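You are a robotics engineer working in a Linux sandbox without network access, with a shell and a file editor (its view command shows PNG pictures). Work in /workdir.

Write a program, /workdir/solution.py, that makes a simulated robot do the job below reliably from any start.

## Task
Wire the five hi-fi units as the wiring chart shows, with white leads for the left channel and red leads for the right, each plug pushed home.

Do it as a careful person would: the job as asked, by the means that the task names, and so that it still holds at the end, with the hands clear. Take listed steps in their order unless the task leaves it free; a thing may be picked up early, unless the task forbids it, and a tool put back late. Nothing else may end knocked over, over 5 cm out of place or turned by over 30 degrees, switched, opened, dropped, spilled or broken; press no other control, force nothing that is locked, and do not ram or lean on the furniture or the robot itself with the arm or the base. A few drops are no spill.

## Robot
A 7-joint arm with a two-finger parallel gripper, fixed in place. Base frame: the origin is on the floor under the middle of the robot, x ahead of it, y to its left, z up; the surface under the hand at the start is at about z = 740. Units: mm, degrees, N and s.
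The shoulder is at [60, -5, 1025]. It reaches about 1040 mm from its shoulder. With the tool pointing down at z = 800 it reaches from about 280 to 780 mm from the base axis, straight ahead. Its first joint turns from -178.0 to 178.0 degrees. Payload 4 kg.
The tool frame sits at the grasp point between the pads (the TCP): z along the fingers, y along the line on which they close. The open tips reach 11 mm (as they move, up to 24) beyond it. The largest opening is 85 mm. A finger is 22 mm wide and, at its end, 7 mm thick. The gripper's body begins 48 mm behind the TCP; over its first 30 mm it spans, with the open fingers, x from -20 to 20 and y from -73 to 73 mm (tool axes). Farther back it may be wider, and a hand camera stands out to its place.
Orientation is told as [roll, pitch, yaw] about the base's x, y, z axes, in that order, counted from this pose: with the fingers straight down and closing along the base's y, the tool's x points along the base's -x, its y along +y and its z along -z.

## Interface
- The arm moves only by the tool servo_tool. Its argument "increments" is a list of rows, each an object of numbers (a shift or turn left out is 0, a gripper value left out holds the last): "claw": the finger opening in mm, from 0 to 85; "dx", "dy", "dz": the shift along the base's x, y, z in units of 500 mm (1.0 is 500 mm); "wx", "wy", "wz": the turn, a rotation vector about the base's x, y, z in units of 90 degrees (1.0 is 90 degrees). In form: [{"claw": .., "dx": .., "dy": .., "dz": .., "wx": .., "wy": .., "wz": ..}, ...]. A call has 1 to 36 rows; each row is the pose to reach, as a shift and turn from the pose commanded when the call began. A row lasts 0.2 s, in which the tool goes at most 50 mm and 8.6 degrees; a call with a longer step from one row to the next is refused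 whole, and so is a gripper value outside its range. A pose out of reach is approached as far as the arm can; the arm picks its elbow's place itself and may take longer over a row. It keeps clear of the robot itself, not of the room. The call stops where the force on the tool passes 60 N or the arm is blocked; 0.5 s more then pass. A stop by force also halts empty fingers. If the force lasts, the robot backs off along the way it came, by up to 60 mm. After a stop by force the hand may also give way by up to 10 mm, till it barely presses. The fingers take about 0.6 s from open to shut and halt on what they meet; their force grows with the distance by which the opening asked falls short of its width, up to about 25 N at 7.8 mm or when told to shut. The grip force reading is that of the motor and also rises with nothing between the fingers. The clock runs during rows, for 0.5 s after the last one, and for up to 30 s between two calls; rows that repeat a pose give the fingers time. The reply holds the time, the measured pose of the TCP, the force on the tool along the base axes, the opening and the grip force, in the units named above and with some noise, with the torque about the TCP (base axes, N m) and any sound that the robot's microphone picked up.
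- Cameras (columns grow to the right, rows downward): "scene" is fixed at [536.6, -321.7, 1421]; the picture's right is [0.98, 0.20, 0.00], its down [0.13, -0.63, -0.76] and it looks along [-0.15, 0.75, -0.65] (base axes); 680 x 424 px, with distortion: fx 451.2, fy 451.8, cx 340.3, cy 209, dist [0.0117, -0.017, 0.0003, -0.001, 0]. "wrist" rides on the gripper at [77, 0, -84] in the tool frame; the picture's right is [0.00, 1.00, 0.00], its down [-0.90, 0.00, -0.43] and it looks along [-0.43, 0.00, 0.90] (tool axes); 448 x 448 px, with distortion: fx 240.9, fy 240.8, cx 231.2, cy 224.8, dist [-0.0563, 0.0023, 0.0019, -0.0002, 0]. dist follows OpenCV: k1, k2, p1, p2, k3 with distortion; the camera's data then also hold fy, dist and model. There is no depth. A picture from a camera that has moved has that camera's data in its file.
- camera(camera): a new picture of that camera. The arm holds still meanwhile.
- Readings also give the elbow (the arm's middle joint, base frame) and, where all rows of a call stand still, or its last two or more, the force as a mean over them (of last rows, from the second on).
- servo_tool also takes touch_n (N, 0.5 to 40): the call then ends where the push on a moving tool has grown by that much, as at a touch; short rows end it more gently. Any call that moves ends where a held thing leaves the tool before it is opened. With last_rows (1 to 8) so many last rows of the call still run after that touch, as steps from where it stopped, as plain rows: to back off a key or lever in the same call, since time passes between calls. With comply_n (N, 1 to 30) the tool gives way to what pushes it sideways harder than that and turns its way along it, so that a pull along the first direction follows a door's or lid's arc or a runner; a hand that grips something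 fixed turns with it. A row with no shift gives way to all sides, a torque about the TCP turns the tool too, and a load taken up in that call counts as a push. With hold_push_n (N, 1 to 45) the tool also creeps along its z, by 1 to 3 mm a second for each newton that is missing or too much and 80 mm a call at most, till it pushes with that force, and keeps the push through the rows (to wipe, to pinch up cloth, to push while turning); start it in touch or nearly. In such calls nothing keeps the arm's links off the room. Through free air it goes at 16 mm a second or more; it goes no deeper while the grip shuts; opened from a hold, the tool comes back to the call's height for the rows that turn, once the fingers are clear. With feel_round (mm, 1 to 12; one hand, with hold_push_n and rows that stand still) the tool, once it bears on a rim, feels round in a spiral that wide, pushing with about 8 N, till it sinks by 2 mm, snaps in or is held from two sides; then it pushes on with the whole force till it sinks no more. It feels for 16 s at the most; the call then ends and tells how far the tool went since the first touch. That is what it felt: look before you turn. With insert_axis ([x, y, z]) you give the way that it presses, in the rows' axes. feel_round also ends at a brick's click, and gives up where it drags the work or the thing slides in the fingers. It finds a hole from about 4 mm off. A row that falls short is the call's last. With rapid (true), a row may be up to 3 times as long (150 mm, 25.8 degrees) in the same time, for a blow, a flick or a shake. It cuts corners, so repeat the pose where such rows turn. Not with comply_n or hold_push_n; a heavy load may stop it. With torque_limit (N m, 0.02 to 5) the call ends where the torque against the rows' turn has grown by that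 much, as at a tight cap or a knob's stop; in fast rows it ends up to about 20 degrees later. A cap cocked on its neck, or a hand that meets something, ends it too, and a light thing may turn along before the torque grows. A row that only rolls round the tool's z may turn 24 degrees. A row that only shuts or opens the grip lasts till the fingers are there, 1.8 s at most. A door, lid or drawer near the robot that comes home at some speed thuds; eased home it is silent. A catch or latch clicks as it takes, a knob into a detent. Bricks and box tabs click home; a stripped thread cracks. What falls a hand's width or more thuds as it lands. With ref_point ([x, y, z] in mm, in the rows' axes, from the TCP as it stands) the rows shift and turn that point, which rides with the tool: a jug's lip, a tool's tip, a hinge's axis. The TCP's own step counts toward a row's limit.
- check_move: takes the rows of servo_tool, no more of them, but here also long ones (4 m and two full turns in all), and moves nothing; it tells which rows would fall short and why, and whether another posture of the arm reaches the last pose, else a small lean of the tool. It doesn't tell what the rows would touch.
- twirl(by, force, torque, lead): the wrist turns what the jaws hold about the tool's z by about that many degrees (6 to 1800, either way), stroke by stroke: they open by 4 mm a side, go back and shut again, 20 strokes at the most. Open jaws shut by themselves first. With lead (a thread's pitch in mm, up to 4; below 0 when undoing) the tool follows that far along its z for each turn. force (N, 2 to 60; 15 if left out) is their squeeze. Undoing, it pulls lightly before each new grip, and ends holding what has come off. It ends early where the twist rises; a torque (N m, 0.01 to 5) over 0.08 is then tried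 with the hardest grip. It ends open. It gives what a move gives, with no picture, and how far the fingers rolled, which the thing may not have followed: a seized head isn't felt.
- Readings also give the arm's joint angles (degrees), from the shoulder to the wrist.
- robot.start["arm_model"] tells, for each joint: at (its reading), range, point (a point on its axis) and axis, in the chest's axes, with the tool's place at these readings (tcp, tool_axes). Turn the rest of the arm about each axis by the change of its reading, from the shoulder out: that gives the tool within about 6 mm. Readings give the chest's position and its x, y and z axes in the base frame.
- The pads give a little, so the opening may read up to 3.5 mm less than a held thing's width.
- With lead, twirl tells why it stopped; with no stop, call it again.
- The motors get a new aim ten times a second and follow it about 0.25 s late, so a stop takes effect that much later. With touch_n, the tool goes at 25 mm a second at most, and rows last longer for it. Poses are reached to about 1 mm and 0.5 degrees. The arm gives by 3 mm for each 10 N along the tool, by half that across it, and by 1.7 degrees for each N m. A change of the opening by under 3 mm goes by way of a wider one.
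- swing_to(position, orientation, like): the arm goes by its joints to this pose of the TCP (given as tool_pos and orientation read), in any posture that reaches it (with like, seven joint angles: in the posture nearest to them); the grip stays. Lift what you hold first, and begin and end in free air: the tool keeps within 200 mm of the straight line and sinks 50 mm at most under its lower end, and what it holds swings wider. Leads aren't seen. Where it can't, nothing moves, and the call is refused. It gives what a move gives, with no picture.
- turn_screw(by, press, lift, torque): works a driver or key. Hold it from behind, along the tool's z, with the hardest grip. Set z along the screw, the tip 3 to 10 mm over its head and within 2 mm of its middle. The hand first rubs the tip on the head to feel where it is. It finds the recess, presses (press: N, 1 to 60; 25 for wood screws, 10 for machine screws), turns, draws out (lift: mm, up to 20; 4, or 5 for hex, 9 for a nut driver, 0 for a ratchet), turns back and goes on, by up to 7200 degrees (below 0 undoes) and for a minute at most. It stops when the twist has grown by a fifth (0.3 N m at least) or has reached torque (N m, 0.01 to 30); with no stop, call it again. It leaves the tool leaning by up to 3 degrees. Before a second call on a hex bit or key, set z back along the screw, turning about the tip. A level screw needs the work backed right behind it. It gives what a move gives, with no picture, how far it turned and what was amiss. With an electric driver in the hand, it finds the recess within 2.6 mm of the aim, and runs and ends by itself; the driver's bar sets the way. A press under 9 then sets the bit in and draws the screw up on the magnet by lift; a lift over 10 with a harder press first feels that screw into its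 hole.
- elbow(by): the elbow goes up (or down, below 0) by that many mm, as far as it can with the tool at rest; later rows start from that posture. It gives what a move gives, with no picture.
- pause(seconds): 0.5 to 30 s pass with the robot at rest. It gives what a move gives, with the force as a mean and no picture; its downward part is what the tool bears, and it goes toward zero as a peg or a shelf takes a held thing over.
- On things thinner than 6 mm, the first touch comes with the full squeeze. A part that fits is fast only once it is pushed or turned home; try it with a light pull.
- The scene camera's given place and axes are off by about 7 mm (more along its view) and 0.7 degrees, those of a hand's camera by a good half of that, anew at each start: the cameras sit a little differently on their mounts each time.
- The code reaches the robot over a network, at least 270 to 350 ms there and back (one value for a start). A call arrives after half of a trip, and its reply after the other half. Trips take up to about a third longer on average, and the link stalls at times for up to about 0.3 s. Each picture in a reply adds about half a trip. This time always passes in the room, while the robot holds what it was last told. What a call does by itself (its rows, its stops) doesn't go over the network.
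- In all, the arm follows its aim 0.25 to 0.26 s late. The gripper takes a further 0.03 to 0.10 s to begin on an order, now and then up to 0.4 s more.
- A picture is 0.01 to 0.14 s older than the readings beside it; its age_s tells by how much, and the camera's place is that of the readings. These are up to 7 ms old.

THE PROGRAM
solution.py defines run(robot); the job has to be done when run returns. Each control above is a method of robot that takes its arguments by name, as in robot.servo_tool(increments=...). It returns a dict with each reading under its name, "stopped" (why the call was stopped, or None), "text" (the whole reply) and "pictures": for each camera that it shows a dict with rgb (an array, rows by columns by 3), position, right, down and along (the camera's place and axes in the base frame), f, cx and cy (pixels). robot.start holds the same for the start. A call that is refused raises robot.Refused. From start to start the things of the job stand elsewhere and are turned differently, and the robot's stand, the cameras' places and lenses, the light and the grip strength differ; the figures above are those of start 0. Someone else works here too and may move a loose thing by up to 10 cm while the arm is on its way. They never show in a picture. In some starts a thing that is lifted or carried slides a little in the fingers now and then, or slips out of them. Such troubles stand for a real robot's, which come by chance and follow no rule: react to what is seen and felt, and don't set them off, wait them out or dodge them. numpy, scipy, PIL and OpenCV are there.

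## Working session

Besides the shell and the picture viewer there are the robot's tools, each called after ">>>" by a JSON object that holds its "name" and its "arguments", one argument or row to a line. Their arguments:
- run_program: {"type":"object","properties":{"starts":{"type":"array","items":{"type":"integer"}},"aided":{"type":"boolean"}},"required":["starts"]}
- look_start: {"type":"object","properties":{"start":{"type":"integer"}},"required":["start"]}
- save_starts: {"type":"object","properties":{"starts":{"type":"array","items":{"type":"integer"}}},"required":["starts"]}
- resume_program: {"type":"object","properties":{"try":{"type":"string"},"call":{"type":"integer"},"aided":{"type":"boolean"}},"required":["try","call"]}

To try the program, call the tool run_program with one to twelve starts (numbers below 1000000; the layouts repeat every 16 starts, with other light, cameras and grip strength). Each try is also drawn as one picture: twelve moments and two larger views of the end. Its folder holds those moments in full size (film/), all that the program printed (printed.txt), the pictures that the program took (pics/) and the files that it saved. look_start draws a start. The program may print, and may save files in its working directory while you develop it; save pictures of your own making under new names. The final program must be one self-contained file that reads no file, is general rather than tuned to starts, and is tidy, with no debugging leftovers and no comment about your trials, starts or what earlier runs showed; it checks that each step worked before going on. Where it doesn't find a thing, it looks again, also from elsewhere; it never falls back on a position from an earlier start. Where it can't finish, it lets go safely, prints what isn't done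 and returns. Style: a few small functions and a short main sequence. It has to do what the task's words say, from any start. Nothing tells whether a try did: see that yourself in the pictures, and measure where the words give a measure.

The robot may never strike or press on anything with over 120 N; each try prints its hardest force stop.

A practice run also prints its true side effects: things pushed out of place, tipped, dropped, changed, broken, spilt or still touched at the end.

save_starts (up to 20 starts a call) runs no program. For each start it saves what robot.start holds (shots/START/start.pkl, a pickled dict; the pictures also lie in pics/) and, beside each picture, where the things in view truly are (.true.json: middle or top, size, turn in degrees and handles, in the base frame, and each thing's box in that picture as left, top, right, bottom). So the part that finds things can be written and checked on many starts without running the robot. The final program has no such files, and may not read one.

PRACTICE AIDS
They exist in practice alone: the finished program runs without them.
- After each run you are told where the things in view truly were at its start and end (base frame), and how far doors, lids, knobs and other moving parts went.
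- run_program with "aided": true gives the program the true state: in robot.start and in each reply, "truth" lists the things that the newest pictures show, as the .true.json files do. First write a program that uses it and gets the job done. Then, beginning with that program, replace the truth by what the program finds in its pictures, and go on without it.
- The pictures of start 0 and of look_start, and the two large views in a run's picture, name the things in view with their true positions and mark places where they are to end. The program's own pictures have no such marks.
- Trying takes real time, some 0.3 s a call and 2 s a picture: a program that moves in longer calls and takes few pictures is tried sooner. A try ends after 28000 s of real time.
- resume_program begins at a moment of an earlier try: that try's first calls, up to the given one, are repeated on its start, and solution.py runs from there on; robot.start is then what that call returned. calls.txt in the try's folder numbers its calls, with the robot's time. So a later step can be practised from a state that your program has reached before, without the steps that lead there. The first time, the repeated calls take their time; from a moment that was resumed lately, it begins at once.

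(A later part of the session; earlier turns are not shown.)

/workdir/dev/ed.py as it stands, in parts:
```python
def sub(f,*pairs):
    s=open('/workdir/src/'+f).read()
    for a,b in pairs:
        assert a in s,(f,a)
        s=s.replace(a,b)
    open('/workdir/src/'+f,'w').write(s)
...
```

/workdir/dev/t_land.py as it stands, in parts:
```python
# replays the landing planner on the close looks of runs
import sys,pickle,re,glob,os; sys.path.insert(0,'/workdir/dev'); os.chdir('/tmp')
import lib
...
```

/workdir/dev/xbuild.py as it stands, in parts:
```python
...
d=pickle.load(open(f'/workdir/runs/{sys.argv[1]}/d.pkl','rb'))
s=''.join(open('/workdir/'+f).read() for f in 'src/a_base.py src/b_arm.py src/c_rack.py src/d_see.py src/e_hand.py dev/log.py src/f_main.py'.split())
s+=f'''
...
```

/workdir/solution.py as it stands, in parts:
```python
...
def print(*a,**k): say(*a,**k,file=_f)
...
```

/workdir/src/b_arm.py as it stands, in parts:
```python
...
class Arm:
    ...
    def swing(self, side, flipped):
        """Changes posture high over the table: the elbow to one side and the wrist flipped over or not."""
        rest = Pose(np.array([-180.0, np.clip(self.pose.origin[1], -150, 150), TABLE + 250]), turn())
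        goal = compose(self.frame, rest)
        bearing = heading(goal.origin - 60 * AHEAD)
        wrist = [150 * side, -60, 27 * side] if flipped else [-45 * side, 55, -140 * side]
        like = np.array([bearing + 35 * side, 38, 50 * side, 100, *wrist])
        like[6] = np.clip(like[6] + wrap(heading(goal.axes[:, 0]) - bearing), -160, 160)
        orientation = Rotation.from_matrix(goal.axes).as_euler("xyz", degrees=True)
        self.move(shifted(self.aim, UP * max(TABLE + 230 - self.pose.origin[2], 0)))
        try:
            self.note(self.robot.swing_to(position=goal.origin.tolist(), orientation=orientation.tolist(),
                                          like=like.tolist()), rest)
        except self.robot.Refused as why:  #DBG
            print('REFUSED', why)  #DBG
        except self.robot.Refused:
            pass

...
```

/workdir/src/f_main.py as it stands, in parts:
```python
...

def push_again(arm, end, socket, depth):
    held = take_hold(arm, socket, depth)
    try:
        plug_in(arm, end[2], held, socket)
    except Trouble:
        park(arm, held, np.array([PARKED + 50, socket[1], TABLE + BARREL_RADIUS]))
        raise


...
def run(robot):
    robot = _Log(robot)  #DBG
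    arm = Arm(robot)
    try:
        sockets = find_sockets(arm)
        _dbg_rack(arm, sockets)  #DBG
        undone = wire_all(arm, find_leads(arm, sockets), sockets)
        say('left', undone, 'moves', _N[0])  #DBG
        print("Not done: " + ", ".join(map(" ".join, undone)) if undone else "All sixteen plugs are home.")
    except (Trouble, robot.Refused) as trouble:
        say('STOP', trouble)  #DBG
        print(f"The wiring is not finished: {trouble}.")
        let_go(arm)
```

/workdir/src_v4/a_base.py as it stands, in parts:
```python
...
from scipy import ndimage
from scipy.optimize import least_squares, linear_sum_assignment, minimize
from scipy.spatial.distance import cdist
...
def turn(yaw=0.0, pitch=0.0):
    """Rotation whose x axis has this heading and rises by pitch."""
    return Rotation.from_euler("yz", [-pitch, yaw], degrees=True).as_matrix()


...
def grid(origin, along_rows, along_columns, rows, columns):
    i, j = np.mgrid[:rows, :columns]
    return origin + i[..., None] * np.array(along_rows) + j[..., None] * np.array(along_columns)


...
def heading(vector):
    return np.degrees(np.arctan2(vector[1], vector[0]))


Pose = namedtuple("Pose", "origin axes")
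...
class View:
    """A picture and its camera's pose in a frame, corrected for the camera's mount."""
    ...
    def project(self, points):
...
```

View /workdir/pics/charts.png

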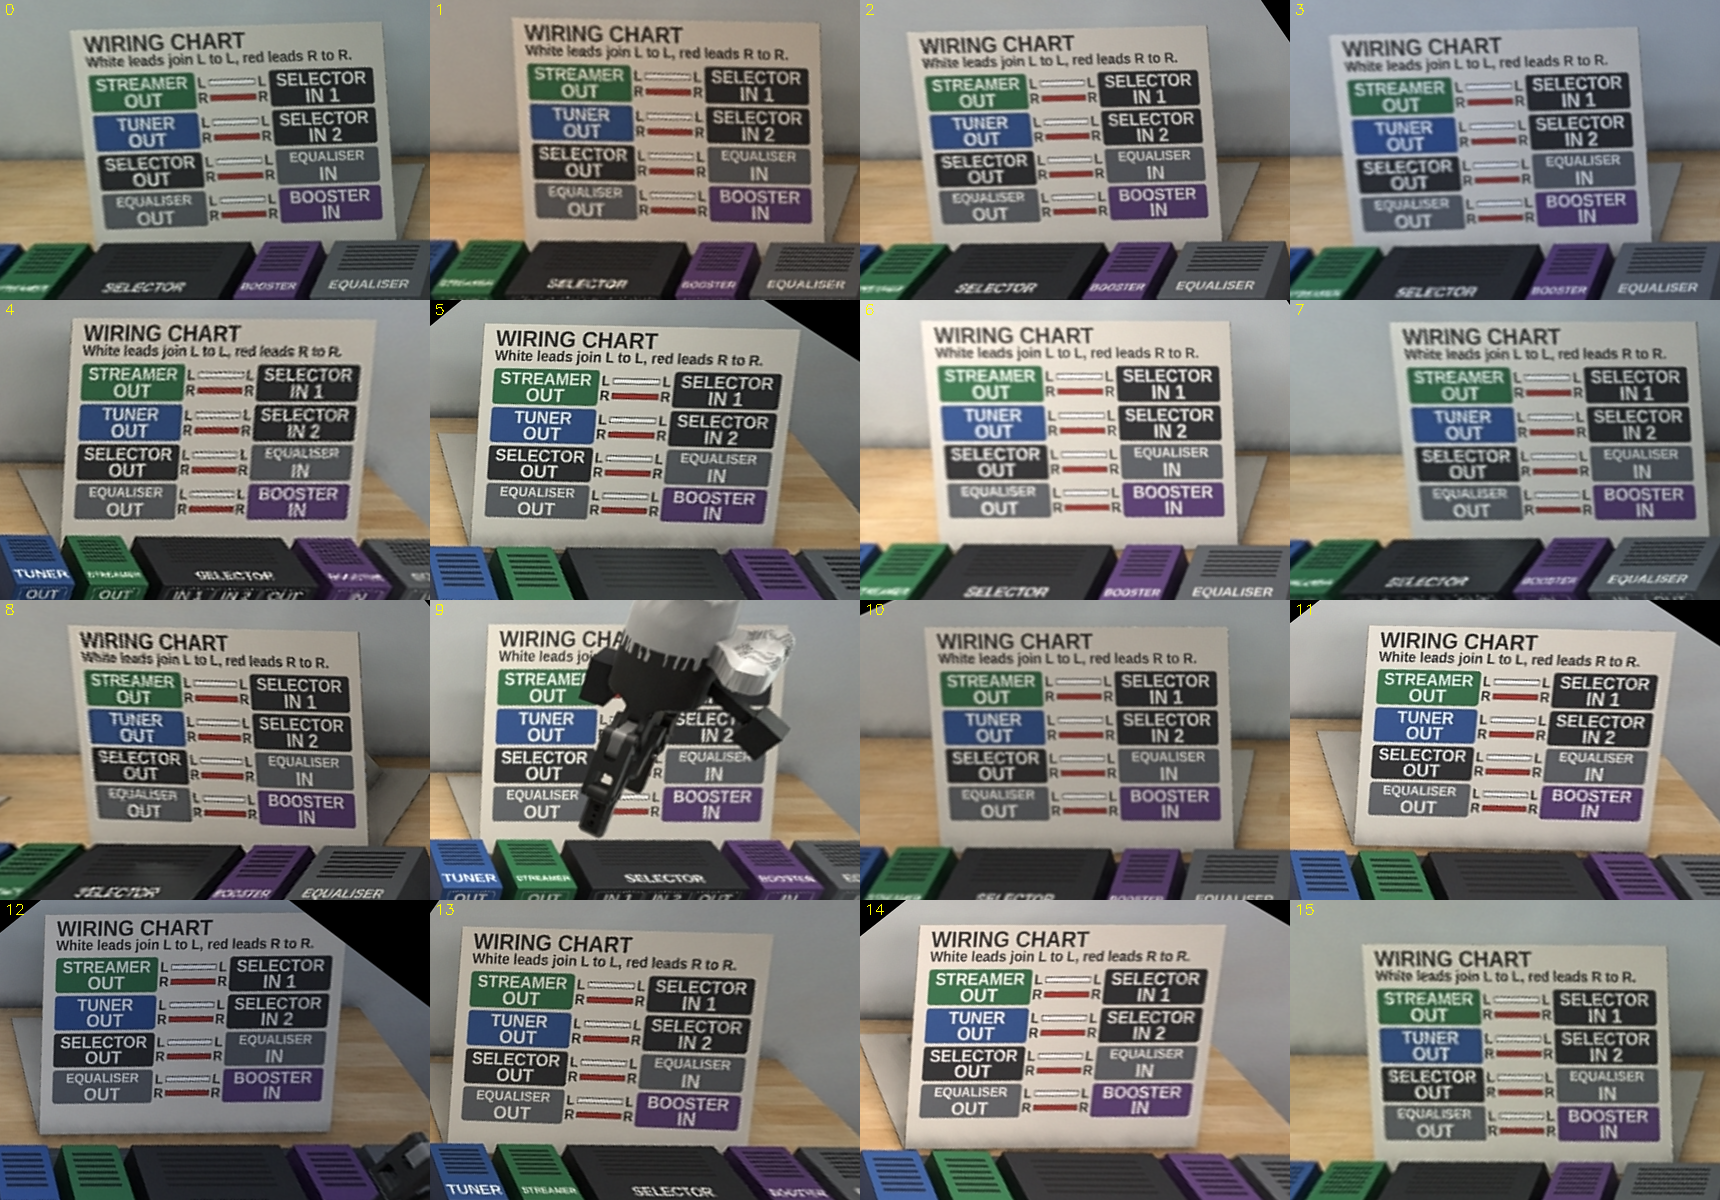

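```bash
cd /workdir && cat > /tmp/e3.py <<'EOF'
import sys; sys.path.insert(0,'/workdir/dev')
from ed import *
sub('f_main.py',('print(f"The wiring is not finished: {trouble}.")','print(f"Not done: no lead is wired, because {trouble}.")'),
('''def push_again(arm, end, socket, depth):
''','''def push_again(arm, end, socket, depth):
    """Pushes home a plug that sticks out of its socket, or else lays it down for a new try."""
'''))
sub('b_arm.py',('''        """Changes posture high over the table: the elbow to one side and the wrist flipped over or not."""
''','''        """Changes posture high over the table, if there is a way: the elbow to one side, the wrist flipped or not."""
'''))
EOF
python3 /tmp/e3.py
cat > final.sh <<'EOF'
#!/bin/bash
cd /workdir; cat src/a_base.py src/b_arm.py src/c_rack.py src/d_see.py src/e_hand.py src/f_main.py | grep -v '#DBG$' > solution.py
python3 -c "import solution"; wc -l solution.py; awk 'length>120{print FILENAME": "FNR": "length}' solution.py; grep -n "DBG\|_dbg\|_N\[\|say(" solution.py
EOF
chmod +x final.sh; ./final.sh; python3 -m pyflakes solution.py 2>&1 | head; python3 - <<'EOF'
import ast,re
s=open('/workdir/solution.py').read(); t=ast.parse(s)
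names=set()
for n in t.body:
    if isinstance(n,(ast.FunctionDef,ast.ClassDef)): names.add(n.name)
    elif isinstance(n,ast.Assign):
        for x in ast.walk(n.targets[0]):
            if isinstance(x,ast.Name): names.add(x.id)
    elif isinstance(n,(ast.Import,ast.ImportFrom)):
        for a in n.names: names.add(a.asname or a.name)
print('used once only:',[n for n in names if len(re.findall(r'\b'+n+r'\b',s))<2])
import builtins
defined={x.id for x in ast.walk(t) if isinstance(x,ast.Name) and isinstance(x.ctx,ast.Store)}|{a.arg for a in ast.walk(t) if isinstance(a,ast.arg)}|names|set(dir(builtins))|{n.name for n in ast.walk(t) if isinstance(n,(ast.FunctionDef,ast.ExceptHandler))}
print('undefined:',{x.id for x in ast.walk(t) if isinstance(x,ast.Name)}-defined)
print(sorted(((n.end_lineno-n.lineno+1,n.name) for n in ast.walk(t) if isinstance(n,ast.FunctionDef)),reverse=True)[:8])
EOF
grep -n -B3 -A1 "^# ---" solution.py | head -50; tail -45 solution.py
```

```text
1008 solution.py
python3.13: No module named pyflakes
used once only: ['minimize', 'run']
undefined: set()
[(26, 'plan_landing'), (22, 'slid_plug'), (20, 'pick'), (20, 'next_move'), (19, 'find_leads'), (18, 'wire_all'), (18, 'find_rings'), (18, 'adjust')]
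39-    """A step did not work."""
40-
41-
42:# ---------------------------------------------------------------- geometry
43-
--
128-        return np.maximum(values, 0).reshape(*pixels.shape[:-1], -1)
129-
130-
131:# ---------------------------------------------------------------- the arm
132-
--
221-        raise Trouble("a pose is out of reach")
222-
223-
224:# ---------------------------------------------------------------- the units
225-
--
392-    raise Trouble("the units' sockets were not found")
393-
394-
395:# ---------------------------------------------------------------- seeing plugs and cables
396-
--
548-    return Pose(centres[at], frames[at].T) if sum(step[at] > 5 for step in steps) > 1 else guess
549-
550-
551:# ---------------------------------------------------------------- handling a plug
552-
--
795-    check_gap(arm, 1, 7)
796-    arm.move(hand_at(hold, yaw, lean, 20), end, step=5, touch_n=6)
797-    arm.move(shifted(arm.aim, -13 * UP), step=5, touch_n=3)
798:# ---------------------------------------------------------------- the job
799-
        lead.loose = [Plug(plug.colour, place, AHEAD) if p is plug else p for p in lead.loose]
    else:
        tow(arm, views, plug, place, lead.tows)
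    let_go(arm)


def push_again(arm, end, socket, depth):
    """Pushes home a plug that sticks out of its socket, or else lays it down for a new try."""
    held = take_hold(arm, socket, depth)
    try:
        plug_in(arm, end[2], held, socket)
    except Trouble:
        park(arm, held, np.array([PARKED + 50, socket[1], TABLE + BARREL_RADIUS]))
        raise


def wire_all(arm, leads, sockets):
    """Works till a look over the rack shows every plug home; gives the sockets that are not done."""
    failed, undone = False, list(sockets)
    for moves_left in range(MOST_MOVES, -1, -1):
        try:
            views, sticking_out = take_stock(arm, leads, sockets, failed)
            failed, undone = False, [*sticking_out, *(end for lead in leads for end in lead.ends)]
            if not undone or not moves_left:
                break
            if sticking_out:
                push_again(arm, undone[0], sockets[undone[0]], sticking_out[undone[0]])
            else:
                advance(arm, leads, sockets, views)
        except (Trouble, arm.robot.Refused) as trouble:
            print(f"Trying again: {trouble}.")
            failed = True
            let_go(arm)
    return undone


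def run(robot):
    arm = Arm(robot)
    try:
        sockets = find_sockets(arm)
        undone = wire_all(arm, find_leads(arm, sockets), sockets)
        print("Not done: " + ", ".join(map(" ".join, undone)) if undone else "All sixteen plugs are home.")
    except (Trouble, robot.Refused) as trouble:
        print(f"Not done: no lead is wired, because {trouble}.")
        let_go(arm)
```

```bash
cd /workdir && sed -i 's/linear_sum_assignment, minimize/linear_sum_assignment/' src/a_base.py && printf '\n\n' >> src/e_hand.py && ./final.sh && sed -n 794,803p solution.py && md5sum solution.py && cp solution.py dev/sol_final1.py
```

```text
1010 solution.py
```

>>> {"name": "run_program", "arguments": {
  "starts": [1600,1601,1602,1603,1604,1605,1606,1607,1608,1609,1610,1611]
}}

```text
start 1600: the program ran to its end; ended at 903 s after 472 calls; force stops 0; side effects: none; picture: runs/022_start1600/film.png
truly, at the start (base frame, mm): white jack lead middle [288.0, 383.0, 743.0]; white jack plug middle [354.0, 488.0, 747.0], turned 139.0 degrees; white jack plug middle [384.0, 462.0, 747.0], turned 139.0 degrees; red jack lead middle [342.0, 338.0, 743.0]; red jack plug middle [413.0, 440.0, 747.0], turned 137.0 degrees; red jack plug middle [442.0, 412.0, 747.0], turned 135.0 degrees; white jack lead middle [171.0, 574.0, 743.0]; white jack plug middle [257.0, 664.0, 747.0], turned 127.0 degrees; white jack plug middle [281.0, 632.0, 747.0], turned 127.0 degrees; red jack lead middle [224.0, 463.0, 743.0]; red jack plug middle [298.0, 562.0, 747.0], turned 134.0 degrees; red jack plug middle [326.0, 533.0, 747.0], turned 134.0 degrees; white jack lead middle [357.0, 255.0, 743.0]; white jack plug middle [436.0, 348.0, 747.0], turned 134.0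 degrees; white jack plug middle [461.0, 322.0, 747.0], turned 127.0 degrees; red jack lead middle [495.0, 236.0, 743.0]
truly, at the end (base frame, mm): white jack lead middle [332.0, 467.0, 757.0]; white jack plug middle [381.0, 588.0, 774.0], turned 135.0 degrees; white jack plug middle [445.0, 523.0, 774.0], turned 135.0 degrees; red jack lead middle [350.0, 448.0, 757.0]; red jack plug middle [402.0, 567.0, 774.0], turned 135.0 degrees; red jack plug middle [466.0, 502.0, 774.0], turned 135.0 degrees; white jack lead middle [330.0, 494.0, 764.0]; white jack plug middle [316.0, 653.0, 774.0], turned 135.0 degrees; white jack plug middle [488.0, 481.0, 774.0], turned 135.0 degrees; red jack lead middle [350.0, 474.0, 762.0]; red jack plug middle [337.0, 631.0, 774.0], turned 136.0 degrees; red jack plug middle [509.0, 460.0, 774.0], turned 134.0 degrees; white jack lead middle [515.0, 295.0, 760.0]; white jack plug middle [530.0, 438.0, 774.0], turned 135.0 degrees; white jack plug middle [660.0, 309.0, 774.0], turned 135.0 degrees; red jack lead middle [537.0, 273.0, 756.0]
All sixteen plugs are home.

start 1601: the program ran to its end; ended at 1202 s after 734 calls; force stops 0; side effects: none; picture: runs/022_start1601/film.png
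truly, at the start (base frame, mm): white jack lead middle [340.0, 245.0, 743.0]; white jack plug middle [424.0, 337.0, 747.0], turned 128.0 degrees; white jack plug middle [449.0, 306.0, 747.0], turned 128.0 degrees; red jack lead middle [430.0, 208.0, 743.0]; red jack plug middle [504.0, 308.0, 747.0], turned 134.0 degrees; red jack plug middle [532.0, 279.0, 747.0], turned 134.0 degrees; white jack lead middle [186.0, 297.0, 743.0]; white jack plug middle [265.0, 394.0, 747.0], turned 131.0 degrees; white jack plug middle [292.0, 364.0, 747.0], turned 131.0 degrees; red jack lead middle [307.0, 349.0, 743.0]; red jack plug middle [373.0, 457.0, 747.0], turned 124.0 degrees; red jack plug middle [395.0, 423.0, 747.0], turned 124.0 degrees; white jack lead middle [514.0, 149.0, 744.0]; white jack plug middle [578.0, 263.0, 747.0], turned 143.0 degrees; white jack plug middle [602.0, 227.0, 747.0], turned 144.0 degrees; red jack lead middle [540.0, 102.0, 744.0]
truly, at the end (base frame, mm): white jack lead middle [399.0, 330.0, 757.0]; white jack plug middle [452.0, 446.0, 774.0], turned 135.0 degrees; white jack plug middle [516.0, 382.0, 774.0], turned 135.0 degrees; red jack lead middle [419.0, 309.0, 757.0]; red jack plug middle [473.0, 425.0, 774.0], turned 135.0 degrees; red jack plug middle [537.0, 361.0, 774.0], turned 135.0 degrees; white jack lead middle [401.0, 352.0, 763.0]; white jack plug middle [387.0, 511.0, 774.0], turned 135.0 degrees; white jack plug middle [559.0, 339.0, 774.0], turned 135.0 degrees; red jack lead middle [431.0, 326.0, 762.0]; red jack plug middle [408.0, 490.0, 774.0], turned 136.0 degrees; red jack plug middle [580.0, 318.0, 774.0], turned 134.0 degrees; white jack lead middle [586.0, 152.0, 758.0]; white jack plug middle [601.0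, 297.0, 774.0], turned 134.0 degrees; white jack plug middle [730.0, 168.0, 774.0], turned 135.0 degrees; red jack lead middle [604.0, 135.0, 758.0]
Trying again: the fingers do not hold the right thing.
Trying again: the arm was stopped on its way.
All sixteen plugs are home.

start 1602: the program ran to its end; ended at 937 s after 500 calls; force stops 0; side effects: none; picture: runs/022_start1602/film.png
truly, at the start (base frame, mm): white jack lead middle [357.0, -96.0, 743.0]; white jack plug middle [478.0, -66.0, 747.0], turned 95.0 degrees; white jack plug middle [481.0, -106.0, 747.0], turned 95.0 degrees; red jack lead middle [405.0, -167.0, 743.0]; red jack plug middle [527.0, -144.0, 747.0], turned 91.0 degrees; red jack plug middle [528.0, -184.0, 747.0], turned 91.0 degrees; white jack lead middle [338.0, 118.0, 743.0]; white jack plug middle [463.0, 116.0, 747.0], turned 79.0 degrees; white jack plug middle [455.0, 76.0, 747.0], turned 79.0 degrees; red jack lead middle [404.0, -31.0, 743.0]; red jack plug middle [513.0, 28.0, 747.0], turned 109.0 degrees; red jack plug middle [526.0, -10.0, 747.0], turned 109.0 degrees; white jack lead middle [369.0, -236.0, 743.0]; white jack plug middle [492.0, -216.0, 747.0], turned 90.0 degrees; white jack plug middle [492.0, -256.0, 747.0], turned 90.0 degrees; red jack lead middle [391.0, -296.0, 743.0]
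truly, at the end (base frame, mm): white jack lead middle [465.0, -48.0, 757.0]; white jack plug middle [585.0, -3.0, 774.0], turned 90.0 degrees; white jack plug middle [585.0, -95.0, 774.0], turned 90.0 degrees; red jack lead middle [465.0, -79.0, 757.0]; red jack plug middle [585.0, -33.0, 774.0], turned 90.0 degrees; red jack plug middle [585.0, -125.0, 774.0], turned 89.0 degrees; white jack lead middle [483.0, -34.0, 764.0]; white jack plug middle [585.0, 88.0, 774.0], turned 90.0 degrees; white jack plug middle [585.0, -155.0, 774.0], turned 90.0 degrees; red jack lead middle [483.0, -62.0, 763.0]; red jack plug middle [585.0, 58.0, 774.0], turned 90.0 degrees; red jack plug middle [585.0, -185.0, 774.0], turned 90.0 degrees; white jack lead middle [472.0, -306.0, 759.0]; white jack plug middle [585.0, -215.0, 774.0], turned 90.0 degrees; white jack plug middle [585.0, -398.0, 774.0], turned 90.0 degrees; red jack lead middle [473.0, -337.0, 757.0]
Trying again: the fingers came down on something.
All sixteen plugs are home.

start 1603: the program ran to its end; ended at 1053 s after 578 calls; force stops 0; side effects: none; picture: runs/022_start1603/film.png
truly, at the start (base frame, mm): white jack lead middle [304.0, 32.0, 743.0]; white jack plug middle [427.0, 48.0, 747.0], turned 89.0 degrees; white jack plug middle [426.0, 8.0, 747.0], turned 88.0 degrees; red jack lead middle [285.0, -55.0, 743.0]; red jack plug middle [407.0, -32.0, 747.0], turned 91.0 degrees; red jack plug middle [408.0, -73.0, 747.0], turned 91.0 degrees; white jack lead middle [338.0, 169.0, 743.0]; white jack plug middle [443.0, 236.0, 747.0], turned 114.0 degrees; white jack plug middle [459.0, 199.0, 747.0], turned 111.0 degrees; red jack lead middle [301.0, 51.0, 748.0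]; red jack plug middle [409.0, 108.0, 747.0], turned -61.0 degrees; red jack plug middle [420.0, 63.0, 747.0], turned -88.0 degrees; white jack lead middle [330.0, -138.0, 743.0]; white jack plug middle [451.0, -108.0, 747.0], turned 95.0 degrees; white jack plug middle [454.0, -148.0, 747.0], turned 95.0 degrees; red jack lead middle [296.0, -238.0, 743.0]
truly, at the end (base frame, mm): white jack lead middle [415.0, 52.0, 756.0]; white jack plug middle [535.0, 97.0, 774.0], turned 90.0 degrees; white jack plug middle [535.0, 5.0, 774.0], turned 90.0 degrees; red jack lead middle [417.0, 39.0, 758.0]; red jack plug middle [535.0, 67.0, 774.0], turned 90.0 degrees; red jack plug middle [535.0, -25.0, 774.0], turned 89.0 degrees; white jack lead middle [433.0, 67.0, 762.0]; white jack plug middle [535.0, 188.0, 774.0], turned 89.0 degrees; white jack plug middle [535.0, -55.0, 774.0], turned 89.0 degrees; red jack lead middle [439.0, 36.0, 767.0]; red jack plug middle [535.0, 158.0, 774.0], turned -90.0 degrees; red jack plug middle [535.0, -85.0, 774.0], turned -91.0 degrees; white jack lead middle [422.0, -206.0, 759.0]; white jack plug middle [535.0, -115.0, 774.0], turned 90.0 degrees; white jack plug middle [535.0, -298.0, 774.0], turned 90.0 degrees; red jack lead middle [422.0, -235.0, 758.0]
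All sixteen plugs are home.

start 1604: the program ran to its end; ended at 1207 s after 630 calls; force stops 0; side effects: none; picture: runs/022_start1604/film.png
truly, at the start (base frame, mm): white jack lead middle [281.0, 297.0, 743.0]; white jack plug middle [347.0, 403.0, 747.0], turned 139.0 degrees; white jack plug middle [377.0, 377.0, 747.0], turned 139.0 degrees; red jack lead middle [367.0, 271.0, 743.0]; red jack plug middle [436.0, 374.0, 747.0], turned 137.0 degrees; red jack plug middle [466.0, 346.0, 747.0], turned 137.0 degrees; white jack lead middle [96.0, 425.0, 743.0]; white jack plug middle [208.0, 478.0, 747.0], turned 106.0 degrees; white jack plug middle [219.0, 440.0, 747.0], turned 106.0 degrees; red jack lead middle [233.0, 413.0, 743.0]; red jack plug middle [293.0, 524.0, 747.0], turned 133.0 degrees; red jack plug middle [321.0, 495.0, 747.0], turned 133.0 degrees; white jack lead middle [402.0, 205.0, 743.0]; white jack plug middle [475.0, 306.0, 747.0], turned 135.0 degrees; white jack plug middle [503.0, 277.0, 747.0], turned 135.0 degrees; red jack lead middle [473.0, 195.0, 743.0]
truly, at the end (base frame, mm): white jack lead middle [327.0, 401.0, 756.0]; white jack plug middle [381.0, 517.0, 774.0], turned 135.0 degrees; white jack plug middle [445.0, 453.0, 774.0], turned 135.0 degrees; red jack lead middle [349.0, 379.0, 756.0]; red jack plug middle [402.0, 496.0, 774.0], turned 135.0 degrees; red jack plug middle [466.0, 431.0, 774.0], turned 134.0 degrees; white jack lead middle [329.0, 424.0, 764.0]; white jack plug middle [316.0, 582.0, 774.0], turned 135.0 degrees; white jack plug middle [488.0, 410.0, 774.0], turned 135.0 degrees; red jack lead middle [356.0, 400.0, 761.0]; red jack plug middle [337.0,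 561.0, 774.0], turned 135.0 degrees; red jack plug middle [509.0, 389.0, 774.0], turned 134.0 degrees; white jack lead middle [515.0, 224.0, 760.0]; white jack plug middle [530.0, 368.0, 774.0], turned 135.0 degrees; white jack plug middle [660.0, 238.0, 774.0], turned 135.0 degrees; red jack lead middle [537.0, 202.0, 757.0]
Trying again: the fingers came down on something.
Trying again: the lead is caught.
Trying again: the lead is caught.
All sixteen plugs are home.

start 1605: the program ran to its end; ended at 957 s after 533 calls; force stops 0; side effects: none; picture: runs/022_start1605/film.png
truly, at the start (base frame, mm): white jack lead middle [354.0, -57.0, 743.0]; white jack plug middle [478.0, -58.0, 747.0], turned 81.0 degrees; white jack plug middle [472.0, -97.0, 747.0], turned 81.0 degrees; red jack lead middle [432.0, -134.0, 743.0]; red jack plug middle [556.0, -140.0, 747.0], turned 77.0 degrees; red jack plug middle [548.0, -180.0, 747.0], turned 78.0 degrees; white jack lead middle [431.0, 154.0, 743.0]; white jack plug middle [551.0, 122.0, 747.0], turned 66.0 degrees; white jack plug middle [535.0, 85.0, 747.0], turned 66.0 degrees; red jack lead middle [343.0, 33.0, 743.0]; red jack plug middle [468.0, 28.0, 747.0], turned 78.0 degrees; red jack plug middle [459.0, -12.0, 747.0], turned 78.0 degrees; white jack lead middle [330.0, -237.0, 743.0]; white jack plug middle [453.0, -218.0, 747.0], turned 90.0 degrees; white jack plug middle [453.0, -258.0, 747.0], turned 90.0 degrees; red jack lead middle [422.0, -276.0, 746.0]
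truly, at the end (base frame, mm): white jack lead middle [465.0, -53.0, 757.0]; white jack plug middle [585.0, -3.0, 774.0], turned 90.0 degrees; white jack plug middle [585.0, -95.0, 774.0], turned 89.0 degrees; red jack lead middle [465.0, -79.0, 757.0]; red jack plug middle [585.0, -33.0, 774.0], turned 90.0 degrees; red jack plug middle [585.0, -125.0, 774.0], turned 89.0 degrees; white jack lead middle [483.0, -33.0, 764.0]; white jack plug middle [585.0, 88.0, 774.0], turned 90.0 degrees; white jack plug middle [585.0, -155.0, 774.0], turned 90.0 degrees; red jack lead middle [483.0, -61.0, 763.0]; red jack plug middle [585.0, 58.0, 774.0], turned 90.0 degrees; red jack plug middle [585.0, -184.0, 774.0], turned 89.0 degrees; white jack lead middle [473.0, -306.0, 758.0]; white jack plug middle [585.0, -215.0, 774.0], turned 89.0 degrees; white jack plug middle [585.0, -397.0, 774.0], turned 89.0 degrees; red jack lead middle [472.0, -336.0, 763.0]
All sixteen plugs are home.

start 1606: the program ran to its end; ended at 1238 s after 641 calls; force stops 0; side effects: none; picture: runs/022_start1606/film.png
truly, at the start (base frame, mm): white jack lead middle [392.0, -130.0, 743.0]; white jack plug middle [515.0, -117.0, 747.0], turned 87.0 degrees; white jack plug middle [513.0, -157.0, 747.0], turned 87.0 degrees; red jack lead middle [382.0, -210.0, 743.0]; red jack plug middle [505.0, -190.0, 747.0], turned 90.0 degrees; red jack plug middle [505.0, -230.0, 747.0], turned 90.0 degrees; white jack lead middle [332.0, -23.0, 745.0]; white jack plug middle [429.0, 62.0, 747.0], turned 127.0 degrees; white jack plug middle [444.0, 18.0, 747.0], turned 123.0 degrees; red jack lead middle [415.0, 11.0, 743.0]; red jack plug middle [539.0, 15.0,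 747.0], turned 82.0 degrees; red jack plug middle [534.0, -24.0, 747.0], turned 83.0 degrees; white jack lead middle [342.0, -289.0, 743.0]; white jack plug middle [465.0, -277.0, 747.0], turned 86.0 degrees; white jack plug middle [463.0, -317.0, 747.0], turned 86.0 degrees; red jack lead middle [393.0, -372.0, 743.0]
truly, at the end (base frame, mm): white jack lead middle [465.0, -104.0, 757.0]; white jack plug middle [585.0, -53.0, 774.0], turned 90.0 degrees; white jack plug middle [585.0, -145.0, 774.0], turned 90.0 degrees; red jack lead middle [465.0, -128.0, 757.0]; red jack plug middle [585.0, -83.0, 774.0], turned 90.0 degrees; red jack plug middle [585.0, -175.0, 774.0], turned 90.0 degrees; white jack lead middle [483.0, -84.0, 764.0]; white jack plug middle [585.0, 38.0, 774.0], turned 90.0 degrees; white jack plug middle [585.0, -205.0, 774.0], turned 90.0 degrees; red jack lead middle [482.0, -113.0, 762.0]; red jack plug middle [585.0, 8.0, 774.0], turned 91.0 degrees; red jack plug middle [585.0, -234.0, 774.0], turned 89.0 degrees; white jack lead middle [473.0, -355.0, 757.0]; white jack plug middle [585.0, -265.0, 774.0], turned 89.0 degrees; white jack plug middle [585.0, -447.0, 774.0], turned 89.0 degrees; red jack lead middle [472.0, -385.0, 758.0]
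Trying again: the fingers do not hold the right thing.
Trying again: the plug did not go in.
All sixteen plugs are home.

start 1607: the program ran to its end; ended at 989 s after 524 calls; force stops 0; side effects: none; picture: runs/022_start1607/film.png
truly, at the start (base frame, mm): white jack lead middle [309.0, -77.0, 743.0]; white jack plug middle [432.0, -64.0, 747.0], turned 86.0 degrees; white jack plug middle [430.0, -104.0, 747.0], turned 86.0 degrees; red jack lead middle [303.0, -144.0, 743.0]; red jack plug middle [427.0, -140.0, 747.0], turned 83.0 degrees; red jack plug middle [422.0, -180.0, 747.0], turned 83.0 degrees; white jack lead middle [347.0, 135.0, 743.0]; white jack plug middle [469.0, 110.0, 747.0], turned 69.0 degrees; white jack plug middle [455.0, 72.0, 747.0], turned 69.0 degrees; red jack lead middle [353.0, -3.0, 743.0]; red jack plug middle [474.0, 25.0, 747.0], turned 94.0 degrees; red jack plug middle [477.0, -15.0, 747.0], turned 94.0 degrees; white jack lead middle [345.0, -254.0, 743.0]; white jack plug middle [466.0, -222.0, 747.0], turned 95.0 degrees; white jack plug middle [469.0, -262.0, 747.0], turned 95.0 degrees; red jack lead middle [361.0, -330.0, 743.0]
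truly, at the end (base frame, mm): white jack lead middle [415.0, -51.0, 757.0]; white jack plug middle [535.0, -4.0, 774.0], turned 90.0 degrees; white jack plug middle [535.0, -95.0, 774.0], turned 90.0 degrees; red jack lead middle [415.0, -79.0, 757.0]; red jack plug middle [535.0, -34.0, 774.0], turned 90.0 degrees; red jack plug middle [535.0, -125.0, 774.0], turned 90.0 degrees; white jack lead middle [433.0, -33.0, 763.0]; white jack plug middle [535.0, 88.0, 774.0], turned 90.0 degrees; white jack plug middle [535.0, -155.0, 774.0], turned 89.0 degrees; red jack lead middle [432.0, -60.0, 764.0]; red jack plug middle [535.0, 58.0, 774.0], turned 90.0 degrees; red jack plug middle [535.0, -185.0, 774.0], turned 89.0 degrees; white jack lead middle [423.0, -307.0, 758.0]; white jack plug middle [535.0, -215.0, 774.0], turned 90.0 degrees; white jack plug middle [535.0, -398.0, 774.0], turned 90.0 degrees; red jack lead middle [422.0, -336.0, 761.0]
All sixteen plugs are home.

start 1608: the program ran to its end; ended at 909 s after 530 calls; force stops 0; side effects: none; picture: runs/022_start1608/film.png
truly, at the start (base frame, mm): white jack lead middle [409.0, -112.0, 743.0]; white jack plug middle [534.0, -109.0, 747.0], turned 82.0 degrees; white jack plug middle [528.0, -148.0, 747.0], turned 82.0 degrees; red jack lead middle [352.0, -226.0, 743.0]; red jack plug middle [473.0, -197.0, 747.0], turned 94.0 degrees; red jack plug middle [476.0, -237.0, 747.0], turned 94.0 degrees; white jack lead middle [314.0, 25.0, 743.0]; white jack plug middle [437.0, 44.0, 747.0], turned 89.0 degrees; white jack plug middle [437.0, 4.0, 747.0], turned 89.0 degrees; red jack lead middle [434.0, -17.0, 743.0]; red jack plug middle [550.0, 33.0, 747.0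], turned 88.0 degrees; red jack plug middle [549.0, -7.0, 747.0], turned 88.0 degrees; white jack lead middle [380.0, -296.0, 743.0]; white jack plug middle [502.0, -271.0, 747.0], turned 92.0 degrees; white jack plug middle [504.0, -311.0, 747.0], turned 92.0 degrees; red jack lead middle [362.0, -372.0, 743.0]
truly, at the end (base frame, mm): white jack lead middle [465.0, -97.0, 757.0]; white jack plug middle [585.0, -53.0, 774.0], turned 90.0 degrees; white jack plug middle [585.0, -145.0, 774.0], turned 90.0 degrees; red jack lead middle [465.0, -128.0, 758.0]; red jack plug middle [585.0, -83.0, 774.0], turned 90.0 degrees; red jack plug middle [585.0, -175.0, 774.0], turned 89.0 degrees; white jack lead middle [483.0, -84.0, 763.0]; white jack plug middle [585.0, 38.0, 774.0], turned 90.0 degrees; white jack plug middle [585.0, -205.0, 774.0], turned 90.0 degrees; red jack lead middle [486.0, -118.0, 757.0]; red jack plug middle [585.0, 8.0, 774.0], turned 90.0 degrees; red jack plug middle [585.0, -234.0, 774.0], turned 89.0 degrees; white jack lead middle [473.0, -356.0, 757.0]; white jack plug middle [585.0, -264.0, 774.0], turned 89.0 degrees; white jack plug middle [585.0, -447.0, 774.0], turned 89.0 degrees; red jack lead middle [472.0, -387.0, 761.0]
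All sixteen plugs are home.

start 1609: the program ran to its end; ended at 868 s after 468 calls; force stops 0; side effects: none; picture: runs/022_start1609/film.png
truly, at the start (base frame, mm): white jack lead middle [284.0, -322.0, 743.0]; white jack plug middle [384.0, -395.0, 747.0], turned 44.0 degrees; white jack plug middle [355.0, -423.0, 747.0], turned 44.0 degrees; red jack lead middle [263.0, -404.0, 743.0]; red jack plug middle [354.0, -489.0, 747.0], turned 37.0 degrees; red jack plug middle [322.0, -514.0, 747.0], turned 37.0 degrees; white jack lead middle [550.0, -234.0, 743.0]; white jack plug middle [645.0, -318.0, 747.0], turned 30.0 degrees; white jack plug middle [610.0, -338.0, 747.0], turned 30.0 degrees; red jack lead middle [439.0, -264.0, 743.0]; red jack plug middle [499.0, -373.0, 747.0], turned 19.0 degrees; red jack plug middle [461.0, -386.0, 747.0], turned 19.0 degrees; white jack lead middle [170.0, -449.0, 743.0]; white jack plug middle [272.0, -520.0, 747.0], turned 46.0 degrees; white jack plug middle [244.0, -549.0, 747.0], turned 46.0 degrees; red jack lead middle [114.0, -497.0, 743.0]
truly, at the end (base frame, mm): white jack lead middle [365.0, -363.0, 757.0]; white jack plug middle [482.0, -416.0, 774.0], turned 44.0 degrees; red jack lead middle [344.0, -384.0, 757.0]; red jack plug middle [461.0, -437.0, 774.0], turned 45.0 degrees; red jack plug middle [396.0, -502.0, 774.0], turned 44.0 degrees; white jack lead middle [385.0, -368.0, 764.0]; white jack plug middle [547.0, -351.0, 774.0], turned 45.0 degrees; white jack plug middle [375.0, -523.0, 774.0], turned 45.0 degrees; red jack lead middle [369.0, -385.0, 763.0]; red jack plug middle [525.0, -373.0, 774.0], turned 45.0 degrees; red jack plug middle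 [354.0, -544.0, 774.0], turned 44.0 degrees; white jack lead middle [189.0, -550.0, 758.0]; white jack plug middle [332.0, -566.0, 774.0], turned 44.0 degrees; red jack lead middle [167.0, -571.0, 760.0]; red jack plug middle [311.0, -587.0, 774.0], turned 45.0 degrees; red jack plug middle [182.0, -716.0, 774.0], turned 45.0 degrees
All sixteen plugs are home.

start 1610: the program ran to its end; ended at 931 s after 518 calls; force stops 0; side effects: none; picture: runs/022_start1610/film.png
truly, at the start (base frame, mm): white jack lead middle [358.0, 322.0, 743.0]; white jack plug middle [435.0, 420.0, 747.0], turned 132.0 degrees; white jack plug middle [462.0, 391.0, 747.0], turned 132.0 degrees; red jack lead middle [378.0, 237.0, 743.0]; red jack plug middle [461.0, 331.0, 747.0], turned 129.0 degrees; red jack plug middle [486.0, 300.0, 747.0], turned 129.0 degrees; white jack lead middle [144.0, 399.0, 743.0]; white jack plug middle [249.0, 467.0, 747.0], turned 114.0 degrees; white jack plug middle [265.0, 430.0, 747.0], turned 114.0 degrees; red jack lead middle [291.0, 384.0, 743.0]; red jack plug middle [372.0, 478.0, 747.0], turned 130.0 degrees; red jack plug middle [398.0, 447.0, 747.0], turned 130.0 degrees; white jack lead middle [440.0, 155.0, 743.0]; white jack plug middle [511.0, 258.0, 747.0], turned 136.0 degrees; white jack plug middle [540.0, 230.0, 747.0], turned 136.0 degrees; red jack lead middle [497.0, 115.0, 743.0]
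truly, at the end (base frame, mm): white jack lead middle [363.0, 365.0, 756.0]; white jack plug middle [416.0, 482.0, 774.0], turned 135.0 degrees; white jack plug middle [481.0, 417.0, 774.0], turned 134.0 degrees; red jack lead middle [383.0, 345.0, 757.0]; red jack plug middle [437.0, 461.0, 774.0], turned 135.0 degrees; red jack plug middle [502.0, 396.0, 774.0], turned 134.0 degrees; white jack lead middle [366.0, 388.0, 763.0]; white jack plug middle [523.0, 375.0, 774.0], turned 135.0 degrees; red jack lead middle [385.0, 368.0, 762.0]; red jack plug middle [544.0, 354.0, 774.0], turned 134.0 degrees; white jack lead middle [550.0, 189.0, 758.0]; white jack plug middle [565.0, 332.0, 774.0], turned 134.0 degrees; white jack plug middle [695.0, 203.0, 774.0], turned 135.0 degrees; red jack lead middle [570.0, 168.0, 761.0]; red jack plug middle [587.0, 311.0, 774.0], turned 135.0 degrees; red jack plug middle [716.0, 182.0, 774.0], turned 135.0 degrees
All sixteen plugs are home.

start 1611: the program ran to its end; ended at 1279 s after 698 calls; force stops 0; side effects: none; picture: runs/022_start1611/film.png
truly, at the start (base frame, mm): white jack lead middle [267.0, 361.0, 744.0]; white jack plug middle [344.0, 458.0, 747.0], turned 137.0 degrees; white jack plug middle [368.0, 431.0, 747.0], turned 133.0 degrees; red jack lead middle [365.0, 346.0, 743.0]; red jack plug middle [441.0, 445.0, 747.0], turned 133.0 degrees; red jack plug middle [468.0, 415.0, 747.0], turned 133.0 degrees; white jack lead middle [121.0, 542.0, 743.0]; white jack plug middle [220.0, 618.0, 747.0], turned 118.0 degrees; white jack plug middle [239.0, 582.0, 747.0], turned 118.0 degrees; red jack lead middle [249.0, 409.0, 744.0]; red jack plug middle [285.0, 527.0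, 747.0], turned 153.0 degrees; red jack plug middle [322.0, 510.0, 747.0], turned 152.0 degrees; white jack lead middle [408.0, 257.0, 743.0]; white jack plug middle [469.0, 365.0, 747.0], turned 141.0 degrees; white jack plug middle [500.0, 340.0, 747.0], turned 141.0 degrees; red jack lead middle [463.0, 230.0, 743.0]
truly, at the end (base frame, mm): white jack lead middle [327.0, 472.0, 757.0]; white jack plug middle [381.0, 588.0, 774.0], turned 135.0 degrees; white jack plug middle [445.0, 523.0, 774.0], turned 134.0 degrees; red jack lead middle [349.0, 449.0, 757.0]; red jack plug middle [402.0, 567.0, 774.0], turned 135.0 degrees; red jack plug middle [467.0, 502.0, 774.0], turned 135.0 degrees; white jack lead middle [330.0, 494.0, 763.0]; white jack plug middle [316.0, 653.0, 774.0], turned 134.0 degrees; white jack plug middle [488.0, 481.0, 774.0], turned 135.0 degrees; red jack lead middle [351.0, 473.0, 764.0]; red jack plug middle [337.0, 631.0, 774.0], turned 135.0 degrees; red jack plug middle [509.0, 460.0, 774.0], turned 135.0 degrees; white jack lead middle [515.0, 295.0, 758.0]; white jack plug middle [530.0, 438.0, 774.0], turned 135.0 degrees; white jack plug middle [659.0, 309.0, 774.0], turned 134.0 degrees; red jack lead middle [536.0, 273.0, 759.0]
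Trying again: the plug did not go in.
All sixteen plugs are home.
```

```bash
cd /workdir; md5sum solution.py; ls runs/022_start1601 runs/022_start1601/film; ls runs/022_start1601/pics | tail -8; cat runs/022_start1601/pics/$(ls runs/022_start1601/pics | grep json | tail -1); echo; tail -12 runs/022_start1601/calls.txt | cut -c1-200; cat runs/022_start1601/printed.txt
```

```text
dce64b592541cdf8df3e19e21def696c  solution.py
runs/022_start1601:
calls.txt
film
film.png
pics
printed.txt
solution.py

runs/022_start1601/film:
00_0s.png
01_43s.png
02_82s.png
03_129s.png
04_188s.png
05_265s.png
06_422s.png
07_585s.png
08_765s.png
09_896s.png
10_1048s.png
11_1202s.png
782_wrist.json
782_wrist.png
785_wrist.json
785_wrist.png
788_wrist.json
788_wrist.png
791_wrist.json
791_wrist.png
{"position": [706.4, -10.3, 1023.4], "right": [-0.7044, 0.7098, -0.0043], "down": [0.6379, 0.6357, 0.4348], "along": [0.3113, 0.3035, -0.9005], "f": 240.9, "cx": 231.2, "cy": 224.8, "fy": 240.8, "dist": [-0.0563, 0.0023, 0.0019, -0.0002, 0], "model": "radial", "age_s": 0.04}
723 1189.1 s check_move
724 1191.3 s servo_tool
725 1191.6 s camera
726 1192.2 s check_move
727 1194.7 s servo_tool
728 1195.1 s camera
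729 1195.6 s check_move
730 1197.8 s servo_tool
731 1198.1 s camera
732 1198.7 s check_move
733 1200.9 s servo_tool
734 1201.2 s camera
Trying again: the fingers do not hold the right thing.
Trying again: the arm was stopped on its way.
All sixteen plugs are home.
```

```bash
cd /workdir && cat > dev/verify.py <<'EOF'
# verify.py out RUN... : the last views of each run, laid flat (left half, right half)
import sys,glob,json,cv2,numpy as np,importlib.util
spec=importlib.util.spec_from_file_location('S','/workdir/dev/sol_final1.py'); S=importlib.util.module_from_spec(spec); spec.loader.exec_module(S)
def load(j):
    p={k:(np.array(v) if isinstance(v,list) else v) for k,v in json.load(open(j)).items()}
    p['rgb']=cv2.imread(j[:-5]+'.png')[:,:,::-1].copy(); return p
rows=[]
for r in sys.argv[2:]:
    js=sorted((j for j in glob.glob(f'/workdir/runs/{r}/pics/*_wrist.json')),key=lambda j:int(j.split('/')[-1].split('_')[0]))
    ps=[load(j) for j in js[-7:]]
    d=ps[-1]['down']; yaw=S.heading(d); A=S.turn(yaw)
    # stations: the last four at x=-70 (y symmetric), or the last three at x=-150
    P=np.array([p['position'] for p in ps])@A
    if abs(P[-1,0]-P[-4,0])<15 and abs(abs(P[-1,1]-P[-4,1])-600)<20: o=[P[-4:,0].mean()+77+70,P[-4:,1].mean(),0]; use=ps
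    else: o=[P[-1,0]+77+150,P[-3:,1].mean(),0]; use=ps[-3:]
    fr=S.Pose(A@o,A); vs=[S.View(p,fr) for p in use]
    parts=[]
    for y0,n,yc in ((320,420,165),(15,420,-150)):
        G=S.grid([35,y0,760.],[-0.8,0,0],[0,-0.8,0],350,n)
        v=min(vs,key=lambda v:abs(v.eye[1]-yc)+0.3*abs(v.eye[0]+150))
        im=cv2.remap(v.picture['rgb'],v.project(G).astype(np.float32),None,cv2.INTER_CUBIC)
        im=np.clip(im*(105/np.median(im[200:])),0,255).astype(np.uint8); parts+=[im,np.zeros((350,4,3),np.uint8)]
    im=np.hstack(parts).copy(); cv2.putText(im,r,(4,340),0,.5,(255,255,0),1); rows.append(im)
if len(rows)%2: rows.append(rows[0]*0)
cv2.imwrite('/workdir/pics/'+sys.argv[1],np.vstack([np.hstack(rows[i:i+2]) for i in range(0,len(rows),2)])[:,:,::-1])
EOF
python3 dev/verify.py v022a.png 022_start160{0,1,2,3,4,5} && python3 dev/verify.py v022b.png 022_start16{06,07,08,09,10,11}
```

```text
Traceback (most recent call last):
  File "/workdir/dev/verify.py", line 3, in <module>
    spec=importlib.util.spec_from_file_location('S','/workdir/dev/sol_final1.py'); S=importlib.util.module_from_spec(spec); spec.loader.exec_module(S)
                                                                                                                            ~~~~~~~~~~~~~~~~~~~~~~~^^^
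FileNotFoundError: [Errno 2] No such file or directory: '/workdir/dev/sol_final1.py'
```

View /workdir/pics/v022a.png

```text
The path /workdir/pics/v022a.png does not exist. Please provide a valid path.
```

View /workdir/pics/v022b.png

```text
The path /workdir/pics/v022b.png does not exist. Please provide a valid path.
```

```bash
cd /workdir && cmp solution.py runs/022_start1600/solution.py && cp solution.py dev/sol_final1.py && python3 dev/verify.py v022a.png 022_start160{0,1,2,3,4,5} && python3 dev/verify.py v022b.png 022_start16{06,07,08,09,10,11}; ls pics/v022*
```

```text
pics/v022a.png
pics/v022b.png
```

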